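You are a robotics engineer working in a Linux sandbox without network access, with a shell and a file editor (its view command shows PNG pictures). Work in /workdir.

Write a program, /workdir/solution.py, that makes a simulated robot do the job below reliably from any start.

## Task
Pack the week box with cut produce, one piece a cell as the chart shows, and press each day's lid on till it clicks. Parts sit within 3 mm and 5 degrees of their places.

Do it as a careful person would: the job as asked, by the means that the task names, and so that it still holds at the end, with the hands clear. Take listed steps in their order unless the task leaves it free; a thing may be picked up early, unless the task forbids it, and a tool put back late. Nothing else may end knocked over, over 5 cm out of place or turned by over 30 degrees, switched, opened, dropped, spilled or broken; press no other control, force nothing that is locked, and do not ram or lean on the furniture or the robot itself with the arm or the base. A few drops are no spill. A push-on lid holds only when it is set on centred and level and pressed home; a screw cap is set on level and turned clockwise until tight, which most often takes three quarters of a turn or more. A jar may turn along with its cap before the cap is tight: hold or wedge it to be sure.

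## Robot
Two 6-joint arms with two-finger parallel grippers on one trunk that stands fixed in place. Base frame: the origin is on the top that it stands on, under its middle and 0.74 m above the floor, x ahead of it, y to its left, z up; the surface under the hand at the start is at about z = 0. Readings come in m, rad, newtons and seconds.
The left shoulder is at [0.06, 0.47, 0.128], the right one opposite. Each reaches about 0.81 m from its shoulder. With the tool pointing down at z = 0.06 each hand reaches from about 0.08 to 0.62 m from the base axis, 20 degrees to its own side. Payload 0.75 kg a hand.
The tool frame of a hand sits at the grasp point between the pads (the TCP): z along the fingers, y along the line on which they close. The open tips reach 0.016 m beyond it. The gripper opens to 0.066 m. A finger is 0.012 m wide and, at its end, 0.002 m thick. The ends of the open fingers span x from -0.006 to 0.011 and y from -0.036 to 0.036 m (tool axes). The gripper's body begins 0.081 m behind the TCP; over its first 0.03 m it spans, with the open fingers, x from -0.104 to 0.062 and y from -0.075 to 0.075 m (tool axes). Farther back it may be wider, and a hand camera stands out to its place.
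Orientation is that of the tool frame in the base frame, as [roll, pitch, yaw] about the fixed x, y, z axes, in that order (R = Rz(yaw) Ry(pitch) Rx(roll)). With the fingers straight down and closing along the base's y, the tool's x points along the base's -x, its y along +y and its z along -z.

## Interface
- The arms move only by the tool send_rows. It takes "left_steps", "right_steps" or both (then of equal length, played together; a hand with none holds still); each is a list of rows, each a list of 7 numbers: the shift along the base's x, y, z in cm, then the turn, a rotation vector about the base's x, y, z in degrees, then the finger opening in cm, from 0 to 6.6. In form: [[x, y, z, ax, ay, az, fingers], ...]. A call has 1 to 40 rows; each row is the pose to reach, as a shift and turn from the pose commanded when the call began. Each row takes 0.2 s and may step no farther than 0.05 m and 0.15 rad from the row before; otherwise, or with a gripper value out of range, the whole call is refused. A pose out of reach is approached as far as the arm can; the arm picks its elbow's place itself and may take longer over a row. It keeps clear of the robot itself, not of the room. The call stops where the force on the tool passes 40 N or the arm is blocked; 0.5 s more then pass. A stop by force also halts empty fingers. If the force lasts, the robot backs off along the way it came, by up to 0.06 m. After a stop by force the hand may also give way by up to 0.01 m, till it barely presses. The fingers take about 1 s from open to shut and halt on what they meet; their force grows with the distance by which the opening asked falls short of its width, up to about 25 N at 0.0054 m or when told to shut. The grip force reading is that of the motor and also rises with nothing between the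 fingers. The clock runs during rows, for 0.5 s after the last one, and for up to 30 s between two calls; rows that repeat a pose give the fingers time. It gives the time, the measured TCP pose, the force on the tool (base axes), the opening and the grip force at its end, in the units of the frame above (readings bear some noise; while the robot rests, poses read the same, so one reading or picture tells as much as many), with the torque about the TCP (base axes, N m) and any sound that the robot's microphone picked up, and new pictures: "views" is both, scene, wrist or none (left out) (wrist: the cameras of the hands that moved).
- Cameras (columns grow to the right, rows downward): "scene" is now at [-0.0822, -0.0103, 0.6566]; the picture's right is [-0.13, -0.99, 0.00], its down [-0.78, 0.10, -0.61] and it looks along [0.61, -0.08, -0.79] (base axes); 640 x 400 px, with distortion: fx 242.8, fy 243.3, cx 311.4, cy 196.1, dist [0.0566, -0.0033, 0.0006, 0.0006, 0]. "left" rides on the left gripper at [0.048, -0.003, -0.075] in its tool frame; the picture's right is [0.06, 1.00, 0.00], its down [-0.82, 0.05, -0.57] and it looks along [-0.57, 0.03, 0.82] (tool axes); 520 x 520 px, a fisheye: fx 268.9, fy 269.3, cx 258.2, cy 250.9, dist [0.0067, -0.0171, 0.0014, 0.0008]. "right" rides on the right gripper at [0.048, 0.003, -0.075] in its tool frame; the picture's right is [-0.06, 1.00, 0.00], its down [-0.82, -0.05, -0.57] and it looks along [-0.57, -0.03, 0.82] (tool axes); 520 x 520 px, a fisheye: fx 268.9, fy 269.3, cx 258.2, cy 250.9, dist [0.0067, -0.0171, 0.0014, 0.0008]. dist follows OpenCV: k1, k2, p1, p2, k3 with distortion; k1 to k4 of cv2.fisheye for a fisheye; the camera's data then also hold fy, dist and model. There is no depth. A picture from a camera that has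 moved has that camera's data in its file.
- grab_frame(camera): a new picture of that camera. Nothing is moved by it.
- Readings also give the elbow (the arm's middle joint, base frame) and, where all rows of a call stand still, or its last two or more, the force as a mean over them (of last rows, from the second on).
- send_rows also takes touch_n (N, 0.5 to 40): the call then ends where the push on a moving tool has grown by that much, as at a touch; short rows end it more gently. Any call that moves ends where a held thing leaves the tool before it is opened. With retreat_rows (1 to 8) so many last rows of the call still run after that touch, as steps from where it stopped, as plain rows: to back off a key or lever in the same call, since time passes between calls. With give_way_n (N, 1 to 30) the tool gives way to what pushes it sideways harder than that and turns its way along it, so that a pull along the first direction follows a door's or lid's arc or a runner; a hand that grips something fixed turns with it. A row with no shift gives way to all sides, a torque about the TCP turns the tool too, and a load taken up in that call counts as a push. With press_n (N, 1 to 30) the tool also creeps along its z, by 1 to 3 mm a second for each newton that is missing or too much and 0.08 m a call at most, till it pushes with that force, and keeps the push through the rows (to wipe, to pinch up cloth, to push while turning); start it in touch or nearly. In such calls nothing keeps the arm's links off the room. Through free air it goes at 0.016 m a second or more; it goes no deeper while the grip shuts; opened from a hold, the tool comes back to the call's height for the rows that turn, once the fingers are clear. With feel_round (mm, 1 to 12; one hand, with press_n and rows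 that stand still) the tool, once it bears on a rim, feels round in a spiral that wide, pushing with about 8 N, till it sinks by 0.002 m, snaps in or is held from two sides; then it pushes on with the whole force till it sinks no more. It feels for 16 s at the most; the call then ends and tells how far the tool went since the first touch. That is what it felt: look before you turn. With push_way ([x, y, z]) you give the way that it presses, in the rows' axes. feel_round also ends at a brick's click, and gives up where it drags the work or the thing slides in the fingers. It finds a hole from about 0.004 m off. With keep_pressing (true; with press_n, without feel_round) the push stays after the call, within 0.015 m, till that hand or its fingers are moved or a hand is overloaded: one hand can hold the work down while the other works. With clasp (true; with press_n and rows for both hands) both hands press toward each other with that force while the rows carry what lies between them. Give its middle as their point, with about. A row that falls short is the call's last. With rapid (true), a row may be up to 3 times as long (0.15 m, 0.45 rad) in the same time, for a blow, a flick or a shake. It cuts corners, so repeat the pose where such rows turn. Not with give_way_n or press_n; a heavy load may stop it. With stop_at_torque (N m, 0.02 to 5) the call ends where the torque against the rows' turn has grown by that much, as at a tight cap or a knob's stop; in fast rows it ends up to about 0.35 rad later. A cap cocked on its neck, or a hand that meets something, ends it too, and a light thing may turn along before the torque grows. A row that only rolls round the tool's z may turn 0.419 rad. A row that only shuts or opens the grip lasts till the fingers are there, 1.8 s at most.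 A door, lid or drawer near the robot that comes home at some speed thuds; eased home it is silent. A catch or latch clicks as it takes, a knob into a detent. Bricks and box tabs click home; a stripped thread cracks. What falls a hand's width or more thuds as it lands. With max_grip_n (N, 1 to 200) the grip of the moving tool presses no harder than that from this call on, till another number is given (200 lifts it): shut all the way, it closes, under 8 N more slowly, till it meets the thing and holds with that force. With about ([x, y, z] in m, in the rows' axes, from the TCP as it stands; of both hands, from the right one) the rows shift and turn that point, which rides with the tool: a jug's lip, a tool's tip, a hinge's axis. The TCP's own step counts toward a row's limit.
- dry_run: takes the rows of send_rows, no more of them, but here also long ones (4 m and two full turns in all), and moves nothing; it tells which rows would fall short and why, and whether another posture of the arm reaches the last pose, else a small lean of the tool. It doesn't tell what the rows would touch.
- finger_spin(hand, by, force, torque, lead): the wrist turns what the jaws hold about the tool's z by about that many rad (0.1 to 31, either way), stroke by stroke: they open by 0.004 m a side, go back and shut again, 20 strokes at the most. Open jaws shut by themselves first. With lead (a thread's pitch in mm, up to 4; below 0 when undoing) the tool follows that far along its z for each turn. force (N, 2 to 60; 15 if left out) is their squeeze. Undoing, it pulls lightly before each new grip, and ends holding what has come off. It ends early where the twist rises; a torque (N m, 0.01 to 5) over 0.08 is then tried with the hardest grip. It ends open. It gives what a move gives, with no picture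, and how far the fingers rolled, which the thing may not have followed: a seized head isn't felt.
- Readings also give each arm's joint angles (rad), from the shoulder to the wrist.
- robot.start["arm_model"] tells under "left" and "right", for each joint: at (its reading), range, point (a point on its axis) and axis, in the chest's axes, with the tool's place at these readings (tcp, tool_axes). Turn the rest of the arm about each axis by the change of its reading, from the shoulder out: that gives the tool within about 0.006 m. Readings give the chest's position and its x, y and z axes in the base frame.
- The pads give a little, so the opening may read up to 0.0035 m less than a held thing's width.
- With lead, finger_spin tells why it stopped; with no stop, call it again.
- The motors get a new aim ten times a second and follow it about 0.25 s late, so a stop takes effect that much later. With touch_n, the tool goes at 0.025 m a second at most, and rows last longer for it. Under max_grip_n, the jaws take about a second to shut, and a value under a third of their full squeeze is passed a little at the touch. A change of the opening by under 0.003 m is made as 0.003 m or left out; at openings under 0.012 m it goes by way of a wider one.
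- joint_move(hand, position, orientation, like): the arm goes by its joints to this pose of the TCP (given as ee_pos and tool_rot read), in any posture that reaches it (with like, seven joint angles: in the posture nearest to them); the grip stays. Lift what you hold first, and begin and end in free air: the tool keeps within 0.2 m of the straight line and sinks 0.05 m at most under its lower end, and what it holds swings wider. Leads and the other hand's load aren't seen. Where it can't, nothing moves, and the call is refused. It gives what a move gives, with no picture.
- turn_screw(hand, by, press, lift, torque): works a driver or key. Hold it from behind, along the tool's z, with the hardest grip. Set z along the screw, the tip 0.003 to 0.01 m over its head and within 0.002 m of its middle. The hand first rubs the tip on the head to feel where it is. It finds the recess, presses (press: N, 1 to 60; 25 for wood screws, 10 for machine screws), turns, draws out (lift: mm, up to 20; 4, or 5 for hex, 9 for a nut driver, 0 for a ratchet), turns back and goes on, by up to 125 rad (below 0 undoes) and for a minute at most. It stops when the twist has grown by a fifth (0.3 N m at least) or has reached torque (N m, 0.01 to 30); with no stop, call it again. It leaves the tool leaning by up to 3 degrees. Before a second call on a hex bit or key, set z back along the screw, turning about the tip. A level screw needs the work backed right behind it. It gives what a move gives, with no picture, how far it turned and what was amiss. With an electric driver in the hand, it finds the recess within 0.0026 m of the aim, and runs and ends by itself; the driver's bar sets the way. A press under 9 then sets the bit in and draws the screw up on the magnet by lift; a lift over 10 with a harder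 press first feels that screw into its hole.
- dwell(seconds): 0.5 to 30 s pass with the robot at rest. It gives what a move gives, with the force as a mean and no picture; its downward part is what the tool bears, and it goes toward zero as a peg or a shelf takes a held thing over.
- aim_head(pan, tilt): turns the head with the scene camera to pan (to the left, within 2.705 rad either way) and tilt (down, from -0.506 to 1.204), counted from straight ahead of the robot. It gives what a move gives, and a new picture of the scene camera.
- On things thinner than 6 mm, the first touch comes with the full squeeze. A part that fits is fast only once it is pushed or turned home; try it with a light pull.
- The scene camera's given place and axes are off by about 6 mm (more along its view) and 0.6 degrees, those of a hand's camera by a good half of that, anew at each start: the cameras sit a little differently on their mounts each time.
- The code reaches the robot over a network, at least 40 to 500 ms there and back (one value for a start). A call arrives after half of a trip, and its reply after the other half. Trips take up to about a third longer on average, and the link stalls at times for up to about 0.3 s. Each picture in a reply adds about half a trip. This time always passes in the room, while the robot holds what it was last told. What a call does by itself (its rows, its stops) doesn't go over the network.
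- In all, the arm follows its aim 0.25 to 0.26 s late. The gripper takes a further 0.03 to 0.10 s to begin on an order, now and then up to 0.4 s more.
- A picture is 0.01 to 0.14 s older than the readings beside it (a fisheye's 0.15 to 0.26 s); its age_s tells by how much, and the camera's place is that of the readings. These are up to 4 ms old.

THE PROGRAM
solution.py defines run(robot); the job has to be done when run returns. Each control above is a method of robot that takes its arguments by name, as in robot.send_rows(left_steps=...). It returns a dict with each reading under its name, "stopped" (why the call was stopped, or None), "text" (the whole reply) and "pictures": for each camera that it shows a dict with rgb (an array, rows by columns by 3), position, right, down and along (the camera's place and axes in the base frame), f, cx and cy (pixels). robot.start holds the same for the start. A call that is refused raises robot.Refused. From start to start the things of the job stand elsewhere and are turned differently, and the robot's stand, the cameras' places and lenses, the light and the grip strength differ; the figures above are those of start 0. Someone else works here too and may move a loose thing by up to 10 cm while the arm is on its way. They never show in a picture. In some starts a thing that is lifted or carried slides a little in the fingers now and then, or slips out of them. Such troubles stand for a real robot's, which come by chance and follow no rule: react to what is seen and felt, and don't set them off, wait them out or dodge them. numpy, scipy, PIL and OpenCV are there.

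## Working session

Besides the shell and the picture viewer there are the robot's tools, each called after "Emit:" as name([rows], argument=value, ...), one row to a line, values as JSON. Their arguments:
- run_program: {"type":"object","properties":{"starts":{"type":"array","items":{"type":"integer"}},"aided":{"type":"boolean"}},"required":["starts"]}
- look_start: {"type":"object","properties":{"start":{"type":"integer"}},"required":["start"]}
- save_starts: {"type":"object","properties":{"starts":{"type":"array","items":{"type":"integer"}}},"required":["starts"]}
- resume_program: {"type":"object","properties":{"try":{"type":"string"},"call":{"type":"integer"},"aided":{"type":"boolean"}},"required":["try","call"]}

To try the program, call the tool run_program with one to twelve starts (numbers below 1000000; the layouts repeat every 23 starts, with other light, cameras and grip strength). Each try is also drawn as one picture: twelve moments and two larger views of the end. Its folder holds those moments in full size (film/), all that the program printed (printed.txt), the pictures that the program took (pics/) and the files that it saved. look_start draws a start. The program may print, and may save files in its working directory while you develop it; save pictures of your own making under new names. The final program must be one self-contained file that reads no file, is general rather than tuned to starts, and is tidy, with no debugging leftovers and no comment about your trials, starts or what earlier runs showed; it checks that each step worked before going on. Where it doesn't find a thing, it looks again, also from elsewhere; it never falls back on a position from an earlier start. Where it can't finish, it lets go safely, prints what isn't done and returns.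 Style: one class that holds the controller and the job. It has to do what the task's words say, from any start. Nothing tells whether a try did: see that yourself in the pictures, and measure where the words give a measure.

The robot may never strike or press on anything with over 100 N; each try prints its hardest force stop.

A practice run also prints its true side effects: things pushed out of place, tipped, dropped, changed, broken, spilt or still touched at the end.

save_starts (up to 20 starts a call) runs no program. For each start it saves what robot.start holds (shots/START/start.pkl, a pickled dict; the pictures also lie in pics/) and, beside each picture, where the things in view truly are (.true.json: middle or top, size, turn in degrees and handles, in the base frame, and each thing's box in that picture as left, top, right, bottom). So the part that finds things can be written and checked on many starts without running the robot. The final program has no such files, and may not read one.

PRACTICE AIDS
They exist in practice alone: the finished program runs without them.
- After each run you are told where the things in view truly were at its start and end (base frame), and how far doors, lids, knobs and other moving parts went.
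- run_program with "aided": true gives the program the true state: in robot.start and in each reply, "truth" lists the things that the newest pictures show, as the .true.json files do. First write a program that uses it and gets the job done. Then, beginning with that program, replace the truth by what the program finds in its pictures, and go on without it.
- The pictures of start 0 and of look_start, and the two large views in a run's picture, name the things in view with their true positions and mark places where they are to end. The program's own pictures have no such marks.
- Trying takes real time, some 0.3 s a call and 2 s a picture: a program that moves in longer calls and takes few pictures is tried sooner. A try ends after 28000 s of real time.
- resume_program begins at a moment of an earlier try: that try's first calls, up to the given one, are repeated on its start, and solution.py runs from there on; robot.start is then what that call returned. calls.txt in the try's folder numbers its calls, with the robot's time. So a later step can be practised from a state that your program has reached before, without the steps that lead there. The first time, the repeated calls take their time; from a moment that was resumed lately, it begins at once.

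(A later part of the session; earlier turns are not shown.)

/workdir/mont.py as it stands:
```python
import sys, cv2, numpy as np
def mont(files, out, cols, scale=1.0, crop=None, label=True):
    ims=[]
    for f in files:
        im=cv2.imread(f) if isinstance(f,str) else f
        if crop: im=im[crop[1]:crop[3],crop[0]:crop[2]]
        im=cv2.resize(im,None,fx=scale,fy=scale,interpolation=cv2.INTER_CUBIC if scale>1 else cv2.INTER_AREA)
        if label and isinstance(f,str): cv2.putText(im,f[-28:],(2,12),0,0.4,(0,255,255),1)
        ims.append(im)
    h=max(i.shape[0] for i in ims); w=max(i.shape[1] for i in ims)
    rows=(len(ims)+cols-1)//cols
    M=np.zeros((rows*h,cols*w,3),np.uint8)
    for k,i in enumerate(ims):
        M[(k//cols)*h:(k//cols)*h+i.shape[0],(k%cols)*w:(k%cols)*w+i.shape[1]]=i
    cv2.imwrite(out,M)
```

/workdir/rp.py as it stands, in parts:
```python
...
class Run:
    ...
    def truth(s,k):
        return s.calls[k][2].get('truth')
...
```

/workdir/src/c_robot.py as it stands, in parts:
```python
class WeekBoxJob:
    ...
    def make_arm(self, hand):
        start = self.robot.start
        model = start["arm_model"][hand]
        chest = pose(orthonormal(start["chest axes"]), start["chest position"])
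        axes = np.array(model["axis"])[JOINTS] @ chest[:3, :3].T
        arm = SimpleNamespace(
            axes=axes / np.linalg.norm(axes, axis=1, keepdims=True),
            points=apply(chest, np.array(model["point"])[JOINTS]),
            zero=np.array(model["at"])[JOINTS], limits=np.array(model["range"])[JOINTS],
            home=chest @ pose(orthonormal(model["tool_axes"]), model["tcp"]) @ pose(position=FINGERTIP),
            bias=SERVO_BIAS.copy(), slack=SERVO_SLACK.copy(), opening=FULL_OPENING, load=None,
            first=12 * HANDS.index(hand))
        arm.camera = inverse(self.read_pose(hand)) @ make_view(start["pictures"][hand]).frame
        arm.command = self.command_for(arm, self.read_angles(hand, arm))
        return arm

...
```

```bash
cd /workdir && cat src/g_pack.py src/h_lids.py src/z_run.py
```

```text
    # ------------------------------------------------------------ packing

    def pick(self, grasp):
        """Takes a piece and lifts it to the height at which it is carried."""
        hand, goal, piece = grasp.hand, grasp.goal, grasp.piece
        floor = piece.frame[2, 3]
        above = drawn_back(goal, floor + piece.shape.size[2] + 0.008)
        self.move(hand, above, opening=grasp.opening)
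        self.settle(hand, above)
        self.forget(piece)
        if self.presence(hand, piece) < 0.25:
            self.phantoms.append(piece.frame[:3, 3])
            raise Setback(f"the {piece.kind} isn't under the fingers")
        self.failed.append(goal)
        for again in range(2):
            if piece.shape.grip_height:
                self.move(hand, goal, step=0.012, free=False)
            else:       # to be held well, it has to be taken at the very bottom
                self.move(hand, at_height(goal, floor - 0.004 - 0.002 * again), step=0.01, free=False)
                self.move(hand, at_height(goal, self.where(hand)[2, 3] + 0.0005), free=False)
            if self.where(hand)[2, 3] > goal[2, 3] + 0.008:
                raise Setback(f"the fingers didn't get down round the {piece.kind}")
            self.set_fingers(hand, 0, rows=8, max_grip_n=PRODUCE_GRIP)
            width = self.width(hand)
            if 0.015 < width < grasp.opening - 0.002 and (grasp.width is None or abs(width - grasp.width) < 0.006):
                break
            self.set_fingers(hand, grasp.opening)
            if width < 0.005:
                self.phantoms.append(piece.frame[:3, 3])
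            if again or piece.shape.grip_height or width < 0.015:
                raise Setback(f"the grip on the {piece.kind} is {1000 * width:.0f} mm wide")
        grasp.held, grasp.hang = width, self.where(hand)[2, 3] - floor
        self.arms[hand].load = apply(inverse(self.where(hand)) @ piece.frame, piece.shape.points * 1.15)
        self.rise(hand, max(CARRY_HEIGHT, floor + 0.03) + grasp.hang)
        self.check_load(grasp)
        self.failed.pop()

    def presence(self, hand, piece):
        return refine_piece(self.hand_view(hand), piece).score

    def holds(self, grasp):
        return self.arms[grasp.hand].load is not None and self.width(grasp.hand) > grasp.held - 0.008

    def check_load(self, grasp):
        if not self.holds(grasp):
            raise Setback(f"the {grasp.piece.kind} has left the fingers")

    def put_in_cell(self, cell, grasp, inner):
        """Carries the piece along its row, over the cells that are full, and lets it down into its own."""
        hand, height = grasp.hand, CARRY_HEIGHT + grasp.hang
        way = [at_height(self.cell_frame(cell) @ inner, height)]
        if apply(inverse(self.box), self.where(hand)[:3, 3])[1] > BOX_OUTLINE[3] and cell[0] > 0:
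            way.insert(0, self.within_reach(hand, at_height(self.cell_frame((0, cell[1])) @ inner, height)))
        self.travel(hand, *way, height=height)
        for _ in range(4):
            self.check_load(grasp)
            seen = self.check_box(hand).shows_box
            goal = self.cell_frame(cell) @ inner
            if seen and distance(goal, self.where(hand)) < 0.008:
                break
            self.move(hand, at_height(goal, height) if seen else self.within_reach(hand, shifted(self.where(hand), z=0.03)))
        else:
            raise Setback("the box isn't seen under the hand")
        self.settle(hand, at_height(goal, height - 0.01))
        self.move(hand, goal, step=0.008, free=False)
        self.check_load(grasp)
        if self.where(hand)[2, 3] > goal[2, 3] + 0.008:
            raise Setback(f"the {grasp.piece.kind} doesn't go into its cell")
        self.let_go(hand, self.width(hand) + 0.006)
        self.move(hand, at_height(goal, TRAVEL_HEIGHT), step=0.015)
        self.check_cell(hand, cell)

    def check_cell(self, hand, cell):
        """Counts a cell as packed once its piece is seen in it."""
        self.set_fingers(hand, FULL_OPENING, rows=4)
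        if not self.shows_packed(self.check_box(hand), cell, 0.42):
            middle = self.cell_frame(cell)[:3, 3]
            heading = self.bearing(hand, middle)[0]
            self.overlook(hand, middle + 0.03 * np.array([np.cos(heading), np.sin(heading), 0]), heading, 0.11)
            if not self.shows_packed(self.check_box(hand), cell, 0.4):
                raise Setback(f"the {self.chart[cell]} isn't seen in its cell")
        self.packed.add(cell)

    def put_down(self, grasp, spot):
        hand, piece, goal = grasp.hand, grasp.piece, at_height(spot, self.floor_at(spot[:3, 3]) + grasp.hang)
        self.travel(hand, at_height(goal, CARRY_HEIGHT + grasp.hang), height=CARRY_HEIGHT + grasp.hang)
        self.check_load(grasp)
        self.move(hand, shifted(goal, z=0.03), step=0.02)
        self.move(hand, shifted(goal, z=-0.001), step=0.008, free=False)
        self.check_load(grasp)
        self.let_go(hand, grasp.opening)
        piece.frame = at_height(spot @ inverse(grasp.goal) @ piece.frame, self.floor_at(spot[:3, 3]))
        self.pieces.append(piece)
        self.rise(hand)

    def next_plan(self, cell):
        """The plan for a cell. Pieces near the right arm go first, which clears the spots that both arms reach."""
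        best = None
        for piece in sorted((each for each in self.pieces if each.kind == self.chart[cell]),
                            key=lambda each: self.bearing("right", each.frame[:3, 3])[1]):
            plan = self.plan(cell, piece)
            if plan and (best is None or plan.cost < best.cost - 4):
                best = plan
            if best and best.cost < RELAY_COST + 4:
                break
        return best

    def advance(self, cell, plan):
        """Brings a piece one step nearer its cell."""
        for _ in range(3):
            hand, piece = plan.grasp.hand, plan.grasp.piece
            self.make_way_for(hand)
            self.travel(hand, drawn_back(plan.grasp.goal, piece.frame[2, 3] + 0.08), opening=FULL_OPENING)
            seen = self.look_at_piece(hand, piece)
            plan = self.plan(cell, seen, [hand])
            if plan is None:
                raise Setback(f"the {hand} hand can't take the {piece.kind} as it lies")
            if distance(seen.frame, piece.frame) < 0.01:
                break
        self.pick(plan.grasp)
        try:
            if plan.spot is None:
                self.put_in_cell(cell, plan.grasp, plan.inner)
            else:
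                self.put_down(plan.grasp, plan.spot)
        except Setback:
            self.lost_at = self.where(hand)[:3, 3]
            if self.holds(plan.grasp):
                self.rise(hand, CARRY_HEIGHT + plan.grasp.hang)
                self.put_down(plan.grasp, plan.grasp.goal)
            raise

    def pack_next(self):
        """Works on the first empty cell for which there is a plan."""
        if self.missing():
            self.search_pieces()
        for cell in self.chart:
            plan = cell not in self.packed and self.next_plan(cell)
            if plan:
                return self.advance(cell, plan)
        if self.pieces:
            kind = self.pieces[0].kind
            self.phantoms.append(self.pieces[0].frame[:3, 3])
            self.forget(self.pieces[0])
            raise Setback(f"neither hand can take the {kind} as it lies")

    # ------------------------------------------------------------ lids

    def seat(self, day):
        return self.box @ flat(0, day_y(day), 0, BOX_TOP - LID_PLUG)

    def spot_lid(self, day, around, reach, turns):
        """Looks for a lid near this pose from where the right hand is. True if it was found."""
        lid = find_lid(self.hand_view("right"), day, around, reach, turns)
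        if lid is None:
            self.lids.pop(day, None)
            self.lost_at = around[:3, 3]
        else:
            self.lids[day] = lid
        return lid is not None

    def search_lid(self, day):
        for turned in rad([0, -50]):
            for centre in self.search_round((-0.1, 0.2, -0.32, 0.13)):
                self.overlook("right", centre, self.bearing("right", centre)[0] + turned, 0.2)
                self.check_box("right")
                if self.spot_lid(day, flat(*centre[:2], 0), 0.15, np.arange(0, 180, 6)):
                    return
        raise GiveUp(f"not found: {DAYS[day]}'s lid")

    def lid_grasp(self, day):
        """The right hand's best pose round a lid's handle: goal in the base frame, grip in that of the lid."""
        hand, lid, seat, ways = "right", self.lids[day], self.seat(day), []
        terrain = self.terrain(lid)
        for turned, tilt in product((0, np.pi), TILTS):
            grip = hand_pose((0, 0, LID_PLATE + 0.001 + 0.006 * abs(tilt)), 0, tilt)
            goal = lid @ flat(0, 0, turned) @ grip
            cost = (self.strain(hand, goal, yaw_of(lid) + turned, tilt, drawn_back(goal, LID_CARRY + 0.012))
                    + self.strain(hand, seat @ grip, yaw_of(seat), tilt, at_height(seat, LID_CARRY) @ grip)
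                    + self.crowding(terrain, goal, LID_OPENING)
                    + 0.3 * np.linalg.norm(difference(goal, self.where(hand))[:3]))
            ways.append(SimpleNamespace(day=day, goal=goal, grip=grip, cost=cost))
        best = min(ways, key=lambda way: way.cost)
        if best.cost > 40:
            self.lost_at = self.lids.pop(day)[:3, 3]
            raise Setback(f"{DAYS[day]}'s lid can't be taken as it lies")
        return best

    def take_lid(self, day):
        """Comes down on a lid's handle, looking on the way, and lifts the lid. Gives the grasp."""
        hand = "right"
        self.make_way_for(hand)
        if day not in self.lids:
            self.search_lid(day)
        for above, reach, turns in ((0.11, 0.1, np.arange(0, 180, 6)), (0.06, 0.012, [-4, 0, 4]), (0.027, 0.006, [0])):
            goal = self.lid_grasp(day).goal @ pose(position=[0, 0, -above])
            if above > 0.1 or np.linalg.norm(difference(goal, self.where(hand))[:3]) > 0.5:
                self.travel(hand, self.within_reach(hand, goal), height=LID_CARRY + 0.012, opening=FULL_OPENING)
            else:
                self.move(hand, goal, opening=FULL_OPENING if above > 0.05 else LID_OPENING)
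            if not self.spot_lid(day, self.lids[day], reach, turns):
                raise Setback(f"{DAYS[day]}'s lid isn't where it was")
        grasp = self.lid_grasp(day)
        self.arms[hand].opening = LID_OPENING
        self.settle(hand, grasp.goal @ pose(position=[0, 0, -0.025]))
        self.lost_at = self.lids.pop(day)[:3, 3]
        self.move(hand, grasp.goal, step=0.01, free=False)
        if self.where(hand)[2, 3] > grasp.goal[2, 3] + 0.006:
            raise Setback(f"the fingers didn't get down round the handle of {DAYS[day]}'s lid")
        self.set_fingers(hand, 0, rows=8, max_grip_n=LID_GRIP)
        self.carry_lid(inverse(grasp.grip))
        self.rise(hand, max(LID_CARRY, self.lost_at[2] + 0.04) + grasp.grip[2, 3])
        return grasp

    def holds_lid(self):
        return self.arms["right"].load is not None and abs(self.width("right") - HANDLE_WIDTH) < 0.0045

    def carry_lid(self, held):
        """Notes the lid's pose in the hand's frame."""
        self.arms["right"].load = apply(held, plane_points((-0.099, 0.099, -0.033, 0.033), 0.066, LID_PLATE).reshape(-1, 3))
        if not self.holds_lid():
            raise Setback("the lid isn't in the fingers")

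    def aim_lid(self, grasp, follow):
        """Looks at the box and at the lid in the fingers. Gives the hand's pose that would seat the lid."""
        view = self.check_box("right", follow)
        hand_frame = view.frame @ inverse(view.mount)
        fits = [fit_lid(view, view.open_mask, hand_frame @ inverse(grasp.grip) @ twist([0, pitch, 0, slid, 0, 0]),
                        (0.008, 0.08, 0.02, 0.008, 0.002, 0.005), (8, 5, 3, 2, 1.5))
                for pitch, slid in ((0, 0), (0, -0.012), (0, 0.012), (-0.2, 0), (0.2, 0))]
        lid, share = max(fits, key=lambda fit: fit[1])
        if share < 0.55:
            raise Setback(f"{DAYS[grasp.day]}'s lid isn't seen in the fingers")
        self.carry_lid(inverse(hand_frame) @ lid)
        return self.seat(grasp.day) @ inverse(lid) @ hand_frame, view.shows_box

    def set_lid_on(self, grasp, nudge):
        """Lowers the lid on to its column, centred and level."""
        hand = "right"
        for _ in range(4):
            goal, seen = self.aim_lid(grasp, follow=True)
            if seen and distance(goal, self.where(hand)) < 0.012:
                break
            self.move(hand, self.within_reach(hand, shifted(goal, z=0.06 if seen else 0.1)))
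        else:
            raise Setback("the box isn't seen under the lid")
        for height in (0.012, 0.008, 0.008):
            self.move(hand, shifted(goal, z=height), step=0.012)
            goal = shifted(self.aim_lid(grasp, follow=False)[0], *nudge)
            self.settle(hand, shifted(goal, z=0.009), within=0.001, tries=4)
            if not self.clicked:
                self.move(hand, goal, step=0.004, free=False)
            if self.clicked or distance(goal, self.where(hand)) < 0.0015:
                return

    def press_lid(self, grasp):
        """Carries the lid to its column and presses it on until it clicks."""
        hand, arm = "right", self.arms["right"]
        way = [self.within_reach(hand, at_height(self.seat(grasp.day), LID_CARRY + 0.015) @ grasp.grip)]
        if apply(inverse(self.box), self.where(hand)[:3, 3])[1] < BOX_OUTLINE[2] - 0.05:
            way.insert(0, self.box @ flat(0, BOX_OUTLINE[2] - 0.05, 0, LID_CARRY) @ grasp.grip)
        self.travel(hand, *way, height=LID_CARRY)
        for nudge in LID_NUDGES:
            self.set_lid_on(grasp, nudge)
            for _ in range(8):
                if self.clicked or self.reading[hand + "_contact_force"][2] > LID_PUSH:
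                    break
                self.send(hand, [shifted(arm.command, z=-depth) for depth in (0.002, 0.004, 0.005, 0.005)])
            self.move(hand, self.where(hand), free=False)
            if self.clicked:
                return
            self.move(hand, shifted(self.where(hand), z=0.05), step=0.012)
        raise Setback(f"{DAYS[grasp.day]}'s lid doesn't click")

    def close(self, day):
        hand = "right"
        grasp = self.take_lid(day)
        self.clicked = False
        try:
            self.press_lid(grasp)
        except Setback:
            self.lost_at = self.where(hand)[:3, 3]
            if not self.clicked:
                if self.holds_lid():
                    self.travel(hand, shifted(grasp.goal, z=0.03), height=LID_CARRY + grasp.grip[2, 3])
                    self.move(hand, grasp.goal, step=0.01, free=False)
                    self.lids[day] = grasp.goal @ inverse(grasp.grip)
                raise
        self.closed.add(day)
        self.let_go(hand, LID_OPENING)
        self.rise(hand, 0.14)
        self.set_fingers(hand, FULL_OPENING, rows=4)
        self.check_lid(day)

    def check_lid(self, day):
        lid = find_lid(self.check_box("right"), day, self.seat(day), 0.02, [-4, 0, 4])
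        if lid is None or distance(lid, self.seat(day)) > 0.006:
            self.closed.remove(day)
            self.lost_at = self.seat(day)[:3, 3]
            raise Setback(f"{DAYS[day]}'s lid isn't on its seat")

    # ------------------------------------------------------------ the job

    def persist(self, step, done, setbacks):
        """Repeats a step until it is done, through that many setbacks at most."""
        while not done():
            try:
                self.free_hands()
                step()
            except Setback as setback:
                print(f"Setback: {setback}.")
                setbacks -= 1
                if setbacks < 0:
                    raise GiveUp(str(setback)) from None

    def prepare(self):
        head_view = self.find_things()
        self.calibrate("right")
        self.read_chart(head_view)
        self.calibrate("left")
        self.survey_tray()

    def run(self):
        try:
            self.persist(self.prepare, lambda: self.pieces, 2)
            self.persist(self.pack_next, lambda: self.packed == self.chart.keys(), 25)
            for day in range(len(DAYS)):
                self.persist(lambda: self.close(day), lambda: day in self.closed, 6)
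        except GiveUp as reason:
            print(f"Giving up: {reason}.")
        try:
            self.free_hands()
            for hand in HANDS:
                self.park(hand)
        except Setback as setback:
            print(f"The hands aren't parked: {setback}.")
        undone = [f"{DAYS[day]}'s {ROWS[row]} cell" for day, row in np.ndindex(len(DAYS), len(ROWS)) if (day, row) not in self.packed]
        undone += [f"{name}'s lid" for day, name in enumerate(DAYS) if day not in self.closed]
        print("Not done: " + ", ".join(undone) + "." if undone else "The box is packed and all its lids are on.")


def run(robot):
    WeekBoxJob(robot).run()
```

```bash
cd /workdir && cat dbg.py e8.py lg.py rp.py ed.py; python3 lg.py 016_start2 455 490 f
```

```text
# ================= practice only
import pickle as _pickle, time as _time, traceback as _tb
class Recorder:
    def __init__(s, robot):
        s._r = robot; s.start = robot.start; s.Refused = robot.Refused; s.calls = [('start', {}, s._lean(robot.start))]; s.notes = []
        s.truth = robot.start.get('truth')
    def _lean(s, r):
        if not isinstance(r, dict): return r
        r = dict(r)
        if r.get('pictures'): r['pictures'] = {k: {a: b for a, b in p.items() if a != 'rgb'} for k, p in r['pictures'].items()}
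        return r
    def __getattr__(s, name):
        f = getattr(s._r, name)
        def call(**kw):
            r = f(**kw); s.calls.append((name, kw, s._lean(r)))
            if isinstance(r, dict) and r.get('truth'): s.truth = r['truth']
            return r
        return call
    def note(s, tag, **kw): s.notes.append((len(s.calls) - 1, tag, kw))
    def dump(s): _pickle.dump((s.calls, s.notes), open('log.pkl', 'wb'))
def true_box(t):
    b = [x for x in t or [] if x['name'] == 'week box']
    return flat(*b[0]['centre'][:2], rad(b[0]['yaw'] + 90)) @ flat(.0113, 0, 0) if b else None
class Logged(WeekBoxJob):
    def hand_view(self, hand):
        v = super().hand_view(hand); v.call = len(self.robot.calls) - 1
        self.robot.note('view', hand=hand, frame=v.frame, mount=v.mount, width=self.width(hand), where=self.where(hand), load=self.arms[hand].load, box=self.box)
        return v
    def keep_fit(self, view, fit):
        super().keep_fit(view, fit); view.fit = fit
        self.robot.note('fit', hand=view.hand, frame=view.frame, state=self.state.copy(), doubt=self.doubt.copy(), share=fit.share, in_view=fit.in_view, surprise=fit.surprise)
    def say(self, *a):
        self.robot.note('say', text=' '.join(str(x) for x in a))
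    def true_near(self, kind, place):
        T = [t for t in self.robot.truth or [] if t['name'].startswith(kind)]
        return min(T, key=lambda t: np.linalg.norm(np.array(t['centre'][:2]) - place[:2])) if T else None
    def shape_no(self, p): return [i for i, s in enumerate(SHAPES) if s is p.shape][0]
    def snapshot(self):
        self.robot.note('state', pieces=[(self.shape_no(p), p.frame.copy(), p.score) for p in self.pieces], packed=set(self.packed), closed=set(self.closed), tray=self.tray, card=self.card, lids=dict(self.lids), chart=dict(self.chart), state=self.state.copy(), doubt=self.doubt.copy(), lost_at=self.lost_at, phantoms=list(self.phantoms), failed=list(self.failed), arms=_pickle.loads(_pickle.dumps(self.arms)))
    def free_hands(self):
        super().free_hands(); self.snapshot()
    def look_at_piece(self, hand, piece):
        try: seen = super().look_at_piece(hand, piece)
        except Setback: self.say('look', hand, piece.kind, 'none'); raise
        self.robot.note('look', hand=hand, kind=piece.kind, was=piece.frame, seen=(seen.kind, self.shape_no(seen), seen.frame, seen.score))
        self.say('look', hand, piece.kind, '%s %.2f off %.0f' % ('' if seen.shape.usual else '*%d' % self.shape_no(seen), seen.score, 1000 * distance(seen.frame, piece.frame)))
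        return seen
    def presence(self, hand, piece):
        s = super().presence(hand, piece); self.say('presence %s %.2f' % (piece.kind, s)); return s
    def pick(self, grasp):
        self.say('pick', grasp.hand, grasp.piece.kind, grasp.goal[:3, 3].round(3), 'h%.0f t%.0f' % (np.degrees(wrap(yaw_of(grasp.goal) + np.pi)), np.degrees(grasp.tilt)), 'c%.1f' % grasp.cost)
        super().pick(grasp); self.say('held %.1f hang %.1f' % (grasp.held * 1000, grasp.hang * 1000))
    def check_cell(self, hand, cell):
        self.say('cell', cell); super().check_cell(hand, cell); self.robot.note('cell', cell=cell, kind=self.chart[cell])
    def remember(self, found):
        before = list(self.pieces); super().remember(found)
        if self.packed or len(before) > 10: self.say('found', [(p.kind, self.shape_no(p), p.frame[:3, 3].round(3).tolist(), round(float(p.score), 2)) for p in self.pieces if not any(distance(p.frame, b.frame) < .01 for b in before)], 'missing', self.missing())
    def spot_lid(self, day, around, *a):
        ok = super().spot_lid(day, around, *a); self.say('spot', day, ok and (1000 * difference(self.lids[day], around)).round(0))
        if ok: self.robot.note('held', lid=self.lids[day])
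        return ok
    def carry_lid(self, held):
        self.robot.note('held', lid=self.where('right') @ held); super().carry_lid(held)
    def aim_lid(self, grasp, follow):
        goal, seen = super().aim_lid(grasp, follow); self.say('aim', grasp.day, seen, (1000 * difference(goal, self.where('right'))).round(1), 'slid', (1000 * difference(grasp.grip @ inverse(goal) @ self.seat(grasp.day), np.eye(4))).round(0)); return goal, seen
    def persist(self, step, done, setbacks):
        def wrapped():
            try: step()
            except Setback as s: self.say('SETBACK', s); raise
        super().persist(wrapped, done, setbacks)
def debug_run(robot, body, cls=Logged):
    np.set_printoptions(suppress=True, linewidth=200)
    R = Recorder(robot); j = cls(R)
    try: body(j)
    except Exception as e: print(_tb.format_exc()[-500:])
    finally: R.dump(); print(len(j.packed), len(j.closed), j.reading['time_s'], len(R.calls))
def run(robot):
    debug_run(robot,lambda j: j.run())
import pickle,sys,glob,numpy as np
d=glob.glob('runs/'+sys.argv[1]+'*')[0] if not sys.argv[1].startswith('runs') else sys.argv[1]
d='runs/'+sys.argv[1] if glob.glob('runs/'+sys.argv[1]) else d
calls,notes=pickle.load(open(d+'/log.pkl','rb')); a=int(sys.argv[2]) if len(sys.argv)>2 else 0; b=int(sys.argv[3]) if len(sys.argv)>3 else 10**6
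full=len(sys.argv)>4
for k,(n,kw,r) in enumerate(calls):
    if not a<=k<=b: continue
    if full and 'time_s' in r and n!='grab_frame':
        h='left' if 'left_steps' in kw else 'right'
        print(k,n,h[0],len(kw.get(h+'_steps',[])),{x:y for x,y in kw.items() if 'steps' not in x} or '','t%.1f'%r['time_s'],r[h+'_ee_pos'],'w%.1f g%.1f'%(r[h+'_grip_width']*1000,r[h+'_grip_force']),r[h+'_contact_force'],r.get('stopped') or '',r.get('heard') or '')
    elif r.get('stopped'): print(k,'STOP',r['stopped'][:70])
    elif r.get('heard'): print(k,'HEARD',r['heard'])
    for c,t,x in notes:
        if c==k and t=='say': print(k,'  ',x['text'])
        if c==k and t=='fit' and full: print(k,'   fit %.2f n%d s%.0f'%(x['share'],x['in_view'],x['surprise']))
import pickle, glob, sys, os, numpy as np, cv2, time, json
from mont import mont
np.set_printoptions(suppress=True,linewidth=200,precision=4)
def source(): return ''.join(open(p).read() for p in sorted(glob.glob('/workdir/src/[a-y]_*.py')))
exec(source()); exec(open('/workdir/dbg.py').read())
class Run:
    def __init__(s,d):
        s.d=d if os.path.isdir(d) else glob.glob('/workdir/runs/'+d+'*')[0]; s.calls,s.notes=pickle.load(open(s.d+'/log.pkl','rb'))
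        nums=sorted({int(os.path.basename(f).split('_')[0]) for f in glob.glob(s.d+'/pics/*.png')}); ks=[k for k,c in enumerate(s.calls) if isinstance(c[2],dict) and c[2].get('pictures')]
        if len(nums)!=len(ks): print('picture count',len(nums),len(ks))
        s.num=dict(zip(ks,nums))
    def reply(s,k):
        r=dict(s.calls[k][2])
        if r.get('pictures'):
            r['pictures']={c:dict(p,rgb=cv2.imread(f'{s.d}/pics/{s.num[k]:03d}_{c}.png')[...,::-1].copy()) for c,p in r['pictures'].items()}
        return r
    def reading(s,k):
        while 'time_s' not in s.calls[k][2]: k-=1
        return s.calls[k][2]
    def note(s,k,tag):
        n=[n for c,t,n in s.notes if c==k and t==tag]; return n[-1] if n else None
    def views(s): return [c for c,t,n in s.notes if t=='view']
    def job(s,k=0,cls=None):
        """a job object as it stood at call k"""
        R=SimpleNamespace(start=s.reply(0),calls=[],note=lambda *a,**k:None); j=(cls or WeekBoxJob)(R); s.seek(j,k)
        f=[n for c,t,n in s.notes if c<k and t=='fit']
        if f: j.state=f[-1]['state'].copy(); j.doubt=f[-1]['doubt'].copy() if 'doubt' in f[-1] else j.doubt
        return j
    def seek(s,j,k):
        j.reading=s.reading(k); j.robot.grab_frame=lambda camera: s.reply(k)
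    def view(s,k):
        n=s.note(k,'view'); j=s.job(k); j.arms[n['hand']].load=n['load']; v=j.hand_view(n['hand']); v.frame=(s.note(k,'fit') or n)['frame']; v.mount=n['mount']; v.call=k; return v
    def truth(s,k):
        return s.calls[k][2].get('truth')
def draw(v,items,scale=2,mask=False):
    im=v.rgb[...,::-1].copy()
    if mask: im=(im*(0.5+0.5*v.mask[...,None])).astype(np.uint8)
    im=cv2.resize(im,None,fx=scale,fy=scale,interpolation=cv2.INTER_CUBIC)
    for P,col in items:
        for p in project(v,np.asarray(P).reshape(-1,3)):
            cv2.circle(im,(int((p[0]+.5)*scale*8-4),int((p[1]+.5)*scale*8-4)),6,col,-1,cv2.LINE_AA,3)
    return im
def sub(path, old, new):
    path='/workdir/'+path; s=open(path).read(); assert s.count(old)==1,(path,s.count(old),old); open(path,'w').write(s.replace(old,new))
def between(path, start, end, new):
    path='/workdir/'+path; s=open(path).read(); a=s.index(start); b=s.index(end,a) if end else len(s); open(path,'w').write(s[:a]+new+s[b:])
455 send_rows r 4  t1035.8 [0.2484, -0.0281, 0.1512] w65.9 g0.1 [2.2, 5.0, -0.5]  
456    fit 0.96 n655 s1
457 send_rows r 21  t1041.3 [0.225, -0.4514, 0.1354] w65.9 g0.1 [-2.5, 0.5, 1.1]  
458    spot 1 [-2.  2. 11. -9.  3.  1.]
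459 send_rows r 5  t1043.5 [0.2146, -0.4478, 0.0837] w65.9 g0.0 [3.9, -0.5, 1.5]  
460    spot 1 [-3. -2. -1.  0. -0.  0.]
461 send_rows r 5  t1045.4 [0.2146, -0.4472, 0.0744] w29.4 g0.0 [-1.5, 0.6, 2.0]  
462    spot 1 [ 3. -2.  0. -0.  0. -1.]
463 send_rows r 4  t1047.7 [0.2096, -0.4475, 0.0675] w29.4 g0.0 [2.1, 0.2, -0.3]  
464 send_rows r 4  t1049.2 [0.206, -0.4485, 0.0626] w29.4 g0.0 [0.7, 0.1, -1.2]  
465 send_rows r 4  t1050.7 [0.203, -0.4485, 0.059] w29.4 g0.1 [2.4, -0.2, -3.1]  
466 send_rows r 4  t1052.2 [0.2027, -0.4488, 0.0575] w29.4 g0.1 [2.7, 1.1, -3.3]  
467 send_rows r 4  t1053.0 [0.2025, -0.4484, 0.0572] w29.4 g0.0 [-0.1, -0.8, 3.5]  
468 send_rows r 7  t1053.9 [0.2024, -0.4484, 0.0571] w29.4 g0.0 [-0.5, -0.8, 2.8]  
468    SETBACK the fingers didn't get down round the handle of Tuesday's lid
469 send_rows r 8  t1056.2 [0.2031, -0.4461, 0.1435] w29.4 g0.0 [-0.6, 0.1, 1.5]  
470 send_rows r 20  t1061.0 [0.2268, -0.4469, 0.2385] w65.6 g0.0 [3.5, 0.9, 2.6]  
471    fit 0.95 n646 s6
472    spot 1 [  -5.   -2. 1477.   -2.    0.    2.]
473 send_rows r 20  t1066.7 [0.2107, -0.4449, 0.1601] w65.6 g0.1 [-2.0, 0.2, 0.3]  
474    spot 1 [-6.  0. -0.  1. -0. -1.]
475 send_rows r 6  t1069.1 [0.2036, -0.447, 0.1065] w65.6 g0.0 [2.1, 1.3, -0.9]  
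476    spot 1 [ 2. -1. -0.  1.  0. -1.]
477 send_rows r 5  t1071.0 [0.1974, -0.447, 0.0987] w29.8 g0.0 [0.3, -1.2, 2.7]  
478    spot 1 [-3. -1.  0. -0.  0. -1.]
479 send_rows r 5  t1072.6 [0.1846, -0.4492, 0.0995] w29.8 g0.0 [1.5, 1.4, 3.1]  
480 send_rows r 5  t1073.7 [0.1712, -0.4516, 0.1017] w29.8 g0.0 [2.3, 1.0, 3.4]  
480    SETBACK a move of the right hand was refused: row 1 steps farther than a row can; nothing moved
```

```bash
cd /workdir && cat > t51.py <<'E'
from rp import *
r=Run('016_start2')
for k in [457,459,461,463,464,467,468,469,473,475,477,479,480]:
    n,kw,x=r.calls[k]
    print(k,x['right_ee_pos'],x['right_tool_rot'],x['right_joint angles'],np.round(kw['right_steps'][-1],1))
    print('   ',x['text'][:300].replace('\n',' | '))
print(r.calls[0][2]['arm_model']['right'])
print([ (t['name'],t['centre'],t['yaw']) for t in r.truth(0) if 'lid' in t['name']])
print(r.calls[461][2].keys())
E
python3 t51.py
```

```text
457 [0.225, -0.4514, 0.1354] [-3.119, 0.018, -1.702] [0.099, -0.639, 0.0, 2.443, 0.012, 1.312, -1.346] [ -2.4 -42.5  -2.7  -2.9  -3.8  79.7   6.6]
    time_s: 1041.3 | left_ee_pos: [0.2419, 0.3799, 0.2468] | left_tool_rot: [-3.127, 0.0, 3.074] | left_contact_force: [-0.8, -0.4, -0.5] | left_wrist_torque: [-0.01, 0.01, -0.01] | left_grip_width: 0.0659 | left_grip_force: 0.0 | left_joint angles: [0.449, -0.518, 0.0, 1.993, 0.012, 1.662, 0.38] | left_elbow: [-0.027,
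459 [0.2146, -0.4478, 0.0837] [-3.138, 0.015, -1.697] [0.127, -0.588, 0.0, 2.597, 0.014, 1.126, -1.325] [-1.   0.4 -4.9  0.2  0.6  0.5  6.6]
    time_s: 1043.5 | left_ee_pos: [0.2419, 0.3799, 0.2468] | left_tool_rot: [-3.127, 0.0, 3.074] | left_contact_force: [-0.3, 0.8, 0.0] | left_wrist_torque: [0.0, -0.01, 0.01] | left_grip_width: 0.0659 | left_grip_force: 0.1 | left_joint angles: [0.449, -0.518, 0.0, 1.993, 0.012, 1.662, 0.38] | left_elbow: [-0.027, 0.5
461 [0.2146, -0.4472, 0.0744] [-3.14, 0.012, -1.699] [0.133, -0.565, 0.0, 2.618, 0.012, 1.086, -1.318] [ 0.   0.  -3.2 -0.1 -0.1 -0.2  3. ]
    time_s: 1045.4 | left_ee_pos: [0.2419, 0.3799, 0.2468] | left_tool_rot: [-3.127, 0.0, 3.074] | left_contact_force: [-0.3, 0.4, -0.2] | left_wrist_torque: [-0.01, -0.02, 0.02] | left_grip_width: 0.0659 | left_grip_force: 0.0 | left_joint angles: [0.449, -0.518, 0.0, 1.993, 0.012, 1.662, 0.38] | left_elbow: [-0.027, 
463 [0.2096, -0.4475, 0.0675] [3.128, 0.016, -1.688] [0.126, -0.559, 0.0, 2.641, 0.021, 1.07, -1.34] [-0.3  0.  -0.6  0.2  0.4  0.2  3. ]
    time_s: 1047.7 | left_ee_pos: [0.2419, 0.3799, 0.2468] | left_tool_rot: [-3.127, 0.0, 3.074] | left_contact_force: [-0.9, 0.1, 0.0] | left_wrist_torque: [-0.04, 0.01, 0.01] | left_grip_width: 0.0659 | left_grip_force: 0.1 | left_joint angles: [0.449, -0.518, 0.0, 1.993, 0.012, 1.662, 0.38] | left_elbow: [-0.027, 0.
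464 [0.206, -0.4485, 0.0626] [3.119, 0.016, -1.696] [0.12, -0.555, 0.0, 2.658, 0.024, 1.058, -1.339] [-0.2 -0.  -0.3 -0.   0.5 -0.3  3. ]
    time_s: 1049.2 | left_ee_pos: [0.2419, 0.3799, 0.2468] | left_tool_rot: [-3.127, 0.0, 3.074] | left_contact_force: [-0.1, -0.3, -0.3] | left_wrist_torque: [0.0, 0.0, 0.0] | left_grip_width: 0.0659 | left_grip_force: 0.0 | left_joint angles: [0.449, -0.518, 0.0, 1.993, 0.012, 1.662, 0.38] | left_elbow: [-0.027, 0.51
467 [0.2025, -0.4484, 0.0572] [3.103, 0.011, -1.698] [0.126, -0.541, 0.0, 2.67, 0.021, 1.047, -1.332] [-0.1 -0.  -0.2 -0.   0.3 -0.1  3. ]
    time_s: 1053.0 | left_ee_pos: [0.2419, 0.3799, 0.2468] | left_tool_rot: [-3.127, 0.0, 3.074] | left_contact_force: [-0.5, -0.4, -0.7] | left_wrist_torque: [-0.04, -0.01, 0.02] | left_grip_width: 0.0659 | left_grip_force: 0.2 | left_joint angles: [0.449, -0.518, 0.0, 1.993, 0.012, 1.662, 0.38] | left_elbow: [-0.027,
468 [0.2024, -0.4484, 0.0571] [3.103, 0.011, -1.698] [0.126, -0.541, 0.0, 2.67, 0.021, 1.047, -1.332] [-0.3 -0.1 -2.6 -0.2  0.2 -0.2  3. ]
    time_s: 1053.9 | left_ee_pos: [0.2419, 0.3799, 0.2468] | left_tool_rot: [-3.127, 0.0, 3.074] | left_contact_force: [0.4, -0.7, -0.1] | left_wrist_torque: [0.0, 0.0, 0.03] | left_grip_width: 0.0659 | left_grip_force: 0.1 | left_joint angles: [0.449, -0.518, 0.0, 1.993, 0.012, 1.662, 0.38] | left_elbow: [-0.027, 0.51
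469 [0.2031, -0.4461, 0.1435] [3.059, 0.009, -1.687] [0.127, -0.648, 0.0, 2.423, 0.028, 1.445, -1.332] [-0.1  0.2  8.8  0.2  2.7  0.8  3. ]
    time_s: 1056.2 | left_ee_pos: [0.2419, 0.3799, 0.2468] | left_tool_rot: [-3.127, 0.0, 3.074] | left_contact_force: [0.2, 0.2, 0.5] | left_wrist_torque: [0.04, 0.02, 0.01] | left_grip_width: 0.0659 | left_grip_force: 0.1 | left_joint angles: [0.449, -0.518, 0.0, 1.993, 0.012, 1.662, 0.38] | left_elbow: [-0.027, 0.51
473 [0.2107, -0.4449, 0.1601] [3.113, 0.019, -1.681] [0.131, -0.672, 0.0, 2.377, 0.024, 1.459, -1.333] [-1.4  0.2 -7.9  0.6 -2.9 78.3  6.6]
    time_s: 1066.7 | left_ee_pos: [0.2419, 0.3799, 0.2468] | left_tool_rot: [-3.127, 0.0, 3.074] | left_contact_force: [-0.1, -0.2, -0.3] | left_wrist_torque: [-0.01, 0.03, 0.0] | left_grip_width: 0.0659 | left_grip_force: 0.1 | left_joint angles: [0.449, -0.518, 0.0, 1.993, 0.012, 1.662, 0.38] | left_elbow: [-0.027, 0
475 [0.2036, -0.447, 0.1065] [3.107, 0.004, -1.691] [0.143, -0.641, 0.0, 2.545, 0.012, 1.271, -1.312] [-0.5 -0.2 -5.1 -0.5 -0.2 -0.4  6.6]
    time_s: 1069.1 | left_ee_pos: [0.2419, 0.3799, 0.2468] | left_tool_rot: [-3.127, 0.0, 3.074] | left_contact_force: [-0.1, 0.3, -0.5] | left_wrist_torque: [0.01, 0.03, -0.02] | left_grip_width: 0.0659 | left_grip_force: 0.0 | left_joint angles: [0.449, -0.518, 0.0, 1.993, 0.012, 1.662, 0.38] | left_elbow: [-0.027, 0
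477 [0.1974, -0.447, 0.0987] [3.073, 0.0, -1.686] [0.141, -0.627, 0.0, 2.564, 0.017, 1.269, -1.323] [-0.6 -0.1 -3.5  0.   0.4 -0.   3. ]
    time_s: 1071.0 | left_ee_pos: [0.2419, 0.3799, 0.2468] | left_tool_rot: [-3.127, 0.0, 3.074] | left_contact_force: [-0.1, 0.9, -0.5] | left_wrist_torque: [0.01, 0.01, 0.01] | left_grip_width: 0.0659 | left_grip_force: 0.1 | left_joint angles: [0.449, -0.518, 0.0, 1.993, 0.012, 1.662, 0.38] | left_elbow: [-0.027, 0.
479 [0.1846, -0.4492, 0.0995] [3.014, -0.018, -1.689] [0.141, -0.628, 0.0, 2.567, 0.016, 1.33, -1.314] [-0.3 -0.1 -0.6 -0.2  0.5 -0.2  3. ]
    time_s: 1072.6 | left_ee_pos: [0.2419, 0.3799, 0.2468] | left_tool_rot: [-3.127, 0.0, 3.074] | left_contact_force: [-0.5, -0.5, -0.6] | left_wrist_torque: [0.02, 0.01, 0.02] | left_grip_width: 0.0659 | left_grip_force: 0.0 | left_joint angles: [0.449, -0.518, 0.0, 1.993, 0.012, 1.662, 0.38] | left_elbow: [-0.027, 0
480 [0.1712, -0.4516, 0.1017] [2.95, -0.035, -1.69] [0.138, -0.63, 0.0, 2.569, 0.014, 1.398, -1.316] [-0.3 -0.1 -0.3 -0.1  0.5 -0.1  3. ]
    time_s: 1073.7 | left_ee_pos: [0.2419, 0.3799, 0.2468] | left_tool_rot: [-3.127, 0.0, 3.074] | left_contact_force: [0.3, -0.3, 0.3] | left_wrist_torque: [-0.03, -0.02, 0.01] | left_grip_width: 0.0659 | left_grip_force: 0.1 | left_joint angles: [0.449, -0.518, 0.0, 1.993, 0.012, 1.662, 0.38] | left_elbow: [-0.027, 0
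{'at': [0.67666, -0.00995, 0.0, 1.57586, 0.00227, 1.59087, 0.6723], 'range': [[-3.05433, 3.05433], [-1.81514, 1.22173], [0.0, 0.0], [0.03491, 3.10669], [-3.05433, 3.05433], [-1.8326, 2.19911], [-3.05433, 3.05433]], 'point': [[0.06, -0.47, -0.048], [0.06, -0.47, 0.0], [0.06, -0.47, 0.0], [0.1041, -0.4346, 0.3006], [0.26, -0.3094, 0.3016], [0.338, -0.2467, 0.3021], [0.3366, -0.2475, 0.1973]], 'axis': [[0.0, 0.0, 1.0], [-0.6262, 0.7797, 0.0], [0.0, 0.0, 0.0], [-0.6262, 0.7797, 0.0], [0.7797, 0.6261, 0.0049], [-0.6262, 0.7797, 0.0023], [-0.0133, -0.0077, -0.9999]], 'slides': [False, False, False, False, False, False, False], 'tcp': [0.3354, -0.2483, 0.1024], 'tool_axes': [[-0.9999, -0.0035, 0.0125], [-0.0036, 1.0, -0.0077], [-0.0125, -0.0077, -0.9999]]}
[]
dict_keys(['stopped', 'text', 'time_s', 'left_ee_pos', 'left_tool_rot', 'left_contact_force', 'left_wrist_torque', 'left_grip_width', 'left_grip_force', 'left_joint angles', 'left_elbow', 'right_ee_pos', 'right_tool_rot', 'right_contact_force', 'right_wrist_torque', 'right_grip_width', 'right_grip_force', 'right_joint angles', 'right_elbow', 'right hand out of reach, approached as far as the arm can', "right joints allow a turn about the tool's z of", 'chest position', 'chest axes', 'head pan, tilt', 'truth', 'pictures'])
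```

```bash
cd /workdir && cat > t51.py <<'E'
import pickle,glob,numpy as np
np.set_printoptions(suppress=True,linewidth=200,precision=3)
for d in sorted(glob.glob('runs/01[0-6]*')):
    try: calls,notes=pickle.load(open(d+'/log.pkl','rb'))
    except Exception as e: continue
    mx={'left':0,'right':0}
    for k,(n,kw,x) in enumerate(calls):
        if 'time_s' not in x: continue
        for h in mx: mx[h]=max(mx[h],x[h+'_joint angles'][3])
        ks=[a for a in x if 'reach' in a or ('allow' in a and 0)]
        if ks:
            h=ks[0].split()[0]
            print(d[5:],k,x[h+'_ee_pos'],x[h+'_joint angles'],str(x[ks[0]])[:230])
    print(d,mx)
calls,notes=pickle.load(open('runs/016_start2/log.pkl','rb'))
print(calls[461][2]['text'])
E
python3 t51.py | cut -c1-330 | tail -60
```

```text
runs/010_start1 {'left': 2.002, 'right': 2.023}
runs/010_start2 {'left': 2.175, 'right': 2.026}
runs/010_start9 {'left': 1.984, 'right': 2.478}
runs/011_start1 {'left': 1.986, 'right': 2.021}
runs/011_start2 {'left': 1.991, 'right': 2.138}
runs/011_start3 {'left': 2.306, 'right': 2.079}
runs/011_start4 {'left': 1.993, 'right': 2.018}
runs/011_start5 {'left': 1.99, 'right': 2.19}
runs/011_start6 {'left': 2.204, 'right': 2.025}
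runs/012_start3 {'left': 1.993, 'right': 2.644}
runs/013_start3 {'left': 1.991, 'right': 2.096}
runs/014_start3 {'left': 1.991, 'right': 2.67}
014_start9 47 [0.2029, -0.5643, 0.0645] [-0.536, -0.478, 0.0, 2.602, -0.049, 1.012, 1.288] row 2 (row 2: the arm would meet the robot's body; short by 0.009 m and 0.0 rad)
runs/014_start9 {'left': 1.988, 'right': 2.683}
015_start14 77 [0.2238, -0.4927, 0.0628] [-0.117, -0.489, 0.0, 2.616, -0.019, 1.021, 1.326] row 2 (row 2: the arm would meet the robot's body; short by 0.012 m and 0.0 rad)
runs/015_start14 {'left': 1.995, 'right': 2.69}
runs/015_start3 {'left': 1.99, 'right': 2.681}
runs/016_start1 {'left': 2.368, 'right': 2.639}
016_start14 493 [0.2268, -0.4931, 0.0575] [-0.119, -0.469, 0.0, 2.623, -0.017, 0.986, 1.328] row 2 (row 2: the arm would meet the robot's body; short by 0.005 m and 0.0 rad)
runs/016_start14 {'left': 2.316, 'right': 2.693}
016_start2 461 [0.2146, -0.4472, 0.0744] [0.133, -0.565, 0.0, 2.618, 0.012, 1.086, -1.318] row 1 (row 1: the arm would meet the robot's body; short by 0.008 m and 0.0 rad)
016_start2 467 [0.2025, -0.4484, 0.0572] [0.126, -0.541, 0.0, 2.67, 0.021, 1.047, -1.332] row 1 (row 1: the arm would meet the robot's body; short by 0.005 m and 0.017 rad)
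016_start2 468 [0.2024, -0.4484, 0.0571] [0.126, -0.541, 0.0, 2.67, 0.021, 1.047, -1.332] row 1 (row 1: the arm would meet the robot's body; short by 0.017 m and 0.07 rad)
016_start2 477 [0.1974, -0.447, 0.0987] [0.141, -0.627, 0.0, 2.564, 0.017, 1.269, -1.323] row 1 (row 1: the arm would meet the robot's body; short by 0.005 m and 0.017 rad)
016_start2 479 [0.1846, -0.4492, 0.0995] [0.141, -0.628, 0.0, 2.567, 0.016, 1.33, -1.314] row 2 (row 2: the arm would meet the robot's body; short by 0.011 m and 0.017 rad)
016_start2 480 [0.1712, -0.4516, 0.1017] [0.138, -0.63, 0.0, 2.569, 0.014, 1.398, -1.316] row 2 (row 2: the arm would meet the robot's body; short by 0.012 m and 0.035 rad)
runs/016_start2 {'left': 2.272, 'right': 2.67}
runs/016_start3 {'left': 2.311, 'right': 2.681}
runs/016_start4 {'left': 2.255, 'right': 2.635}
016_start5 508 [0.2221, -0.4912, 0.067] [-0.113, -0.517, 0.0, 2.616, -0.014, 1.037, 1.328] row 2 (row 2: the arm would meet the robot's body; short by 0.014 m and 0.0 rad)
runs/016_start5 {'left': 2.335, 'right': 2.709}
time_s: 1045.4
left_ee_pos: [0.2419, 0.3799, 0.2468]
left_tool_rot: [-3.127, 0.0, 3.074]
left_contact_force: [-0.3, 0.4, -0.2]
left_wrist_torque: [-0.01, -0.02, 0.02]
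left_grip_width: 0.0659
left_grip_force: 0.0
left_joint angles: [0.449, -0.518, 0.0, 1.993, 0.012, 1.662, 0.38]
left_elbow: [-0.027, 0.5119, 0.4179]
right_ee_pos: [0.2146, -0.4472, 0.0744]
right_tool_rot: [-3.14, 0.012, -1.699]
right_contact_force: [-1.5, 0.6, 2.0]
right_wrist_torque: [0.03, 0.15, 0.02]
right_grip_width: 0.0294
right_grip_force: 0.0
right_joint angles: [0.133, -0.565, 0.0, 2.618, 0.012, 1.086, -1.318]
right_elbow: [-0.0501, -0.4852, 0.4131]
right hand out of reach, approached as far as the arm can: row 1 (row 1: the arm would meet the robot's body; short by 0.008 m and 0.0 rad)
right joints allow a turn about the tool's z of: [4.363, -1.745]
chest position: [-0.0, -0.0001, 0.1279]
chest axes: [[1.0, 0.0, 0.0], [0.0, 1.0, 0.0], [0.0, 0.0, 1.0]]
head pan, tilt: [-0.428, 0.99]
```

```bash
cd /workdir && ls shots | head -50 | tr '\n' ' '; ls shots/0 shots/0/pics 2>/dev/null; cat > t51.py <<'E'
import pickle,glob,json,numpy as np
np.set_printoptions(suppress=True,linewidth=200,precision=3)
for s in range(23):
    fs=glob.glob(f'shots/{s}/**/*.true.json',recursive=True)
    T={}
    for f in fs:
        j=json.load(open(f)); j=j if isinstance(j,list) else j.get('things',j)
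        for t in j: T[t['name']]=t
    L=[(round(float(np.hypot(t['centre'][0]-.06,t['centre'][1]+.47)),3),n[:3],t['centre'][:2],t.get('yaw')) for n,t in T.items() if 'lid' in n]
    print(s,sorted(L)[:2])
E
python3 t51.py; cat e6.py
```

```text
0 1 10 11 12 13 14 15 16 17 18 19 2 20 21 22 23 24 25 26 27 28 29 3 30 31 32 33 34 35 36 37 38 39 4 5 6 7 8 9 shots/0:
pics
start.pkl

shots/0/pics:
000_left.json
000_left.png
000_left.true.json
000_right.json
000_right.png
000_right.true.json
000_scene.json
000_scene.png
000_scene.true.json
0 []
1 []
2 []
3 []
4 []
5 []
6 []
7 []
8 []
9 []
10 []
11 []
12 []
13 []
14 []
15 []
16 []
17 []
18 []
19 []
20 []
21 []
22 []
def run(robot):
    def body(j):
        hv=j.find_things(); j.calibrate('right'); j.read_chart(hv); j.lost_at=j.box[:3,3]
        for day in range(5):
            globals()['LID_NUDGES']=([(.002,0),(0,.002),(-.003,0),(0,-.003),(.004,0)][day],(0,0),(0,0))
            j.persist(lambda: j.close(day), lambda: day in j.closed, 3)
        j.park('right')
    debug_run(robot,body)
```

```bash
cd /workdir && python3 - <<'E'
import json,glob,numpy as np
j=json.load(open('shots/2/pics/000_scene.true.json'))
print([t['name'] for t in j]); print(j[-1])
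for s in range(23):
    T={}
    for f in glob.glob(f'shots/{s}/pics/*.true.json'):
        for t in json.load(open(f)): T[t['name']]=t
    L=[(round(float(np.hypot(t['centre'][0]-.06,t['centre'][1]+.47)),3),n[:12],t['centre'][:2],t.get('yaw')) for n,t in T.items() if 'centre' in t and ('cover' in n.lower() or 'lid' in n.lower() or n[:3].upper() in('MON','TUE','WED','THU','FRI'))]
    print(s,sorted(L)[:1])
E
```

```text
Traceback (most recent call last):
  File "<stdin>", line 3, in <module>
TypeError: string indices must be integers, not 'str'
```

```bash
cd /workdir && head -c 700 shots/2/pics/000_scene.true.json; echo; python3 - <<'E'
import json,glob,numpy as np
j=json.load(open('shots/2/pics/000_scene.true.json'))
key=[k for k in j if isinstance(j[k],list)][0]
print([t['name'] for t in j[key]])
E
```

```text
{"time_s": 0.0, "things": [{"name": "week box", "centre": [0.248, -0.162, 0.03], "size": [0.332, 0.212, 0.06], "yaw": -86.0, "tilt": 0, "foot_top_z": [0.0, 0.06], "box": [220, 148, 386, 284]}, {"name": "kale floret", "centre": [0.486, 0.228, 0.023], "size": [0.048, 0.037, 0.038], "yaw": -86.0, "tilt": 0, "foot_top_z": [0.004, 0.042], "box": [113, 185, 134, 202]}, {"name": "cucumber round", "centre": [0.421, 0.23, 0.024], "size": [0.044, 0.043, 0.039], "yaw": -70.0, "tilt": 0, "foot_top_z": [0.004, 0.043], "box": [112, 203, 136, 224]}, {"name": "apple wedge", "centre": [0.229, 0.235, 0.018], "size": [0.053, 0.041, 0.028], "yaw": -69.0, "tilt": 0, "foot_top_z": [0.004, 0.032], "box": [121, 277
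['week box', 'kale floret', 'cucumber round', 'apple wedge', 'carrot stub', 'apple wedge', 'pineapple cube', 'pineapple cube', 'kale floret', 'cucumber round', 'apple wedge', 'carrot stub', 'kale floret', 'cucumber round', 'pineapple cube', 'carrot stub']
```

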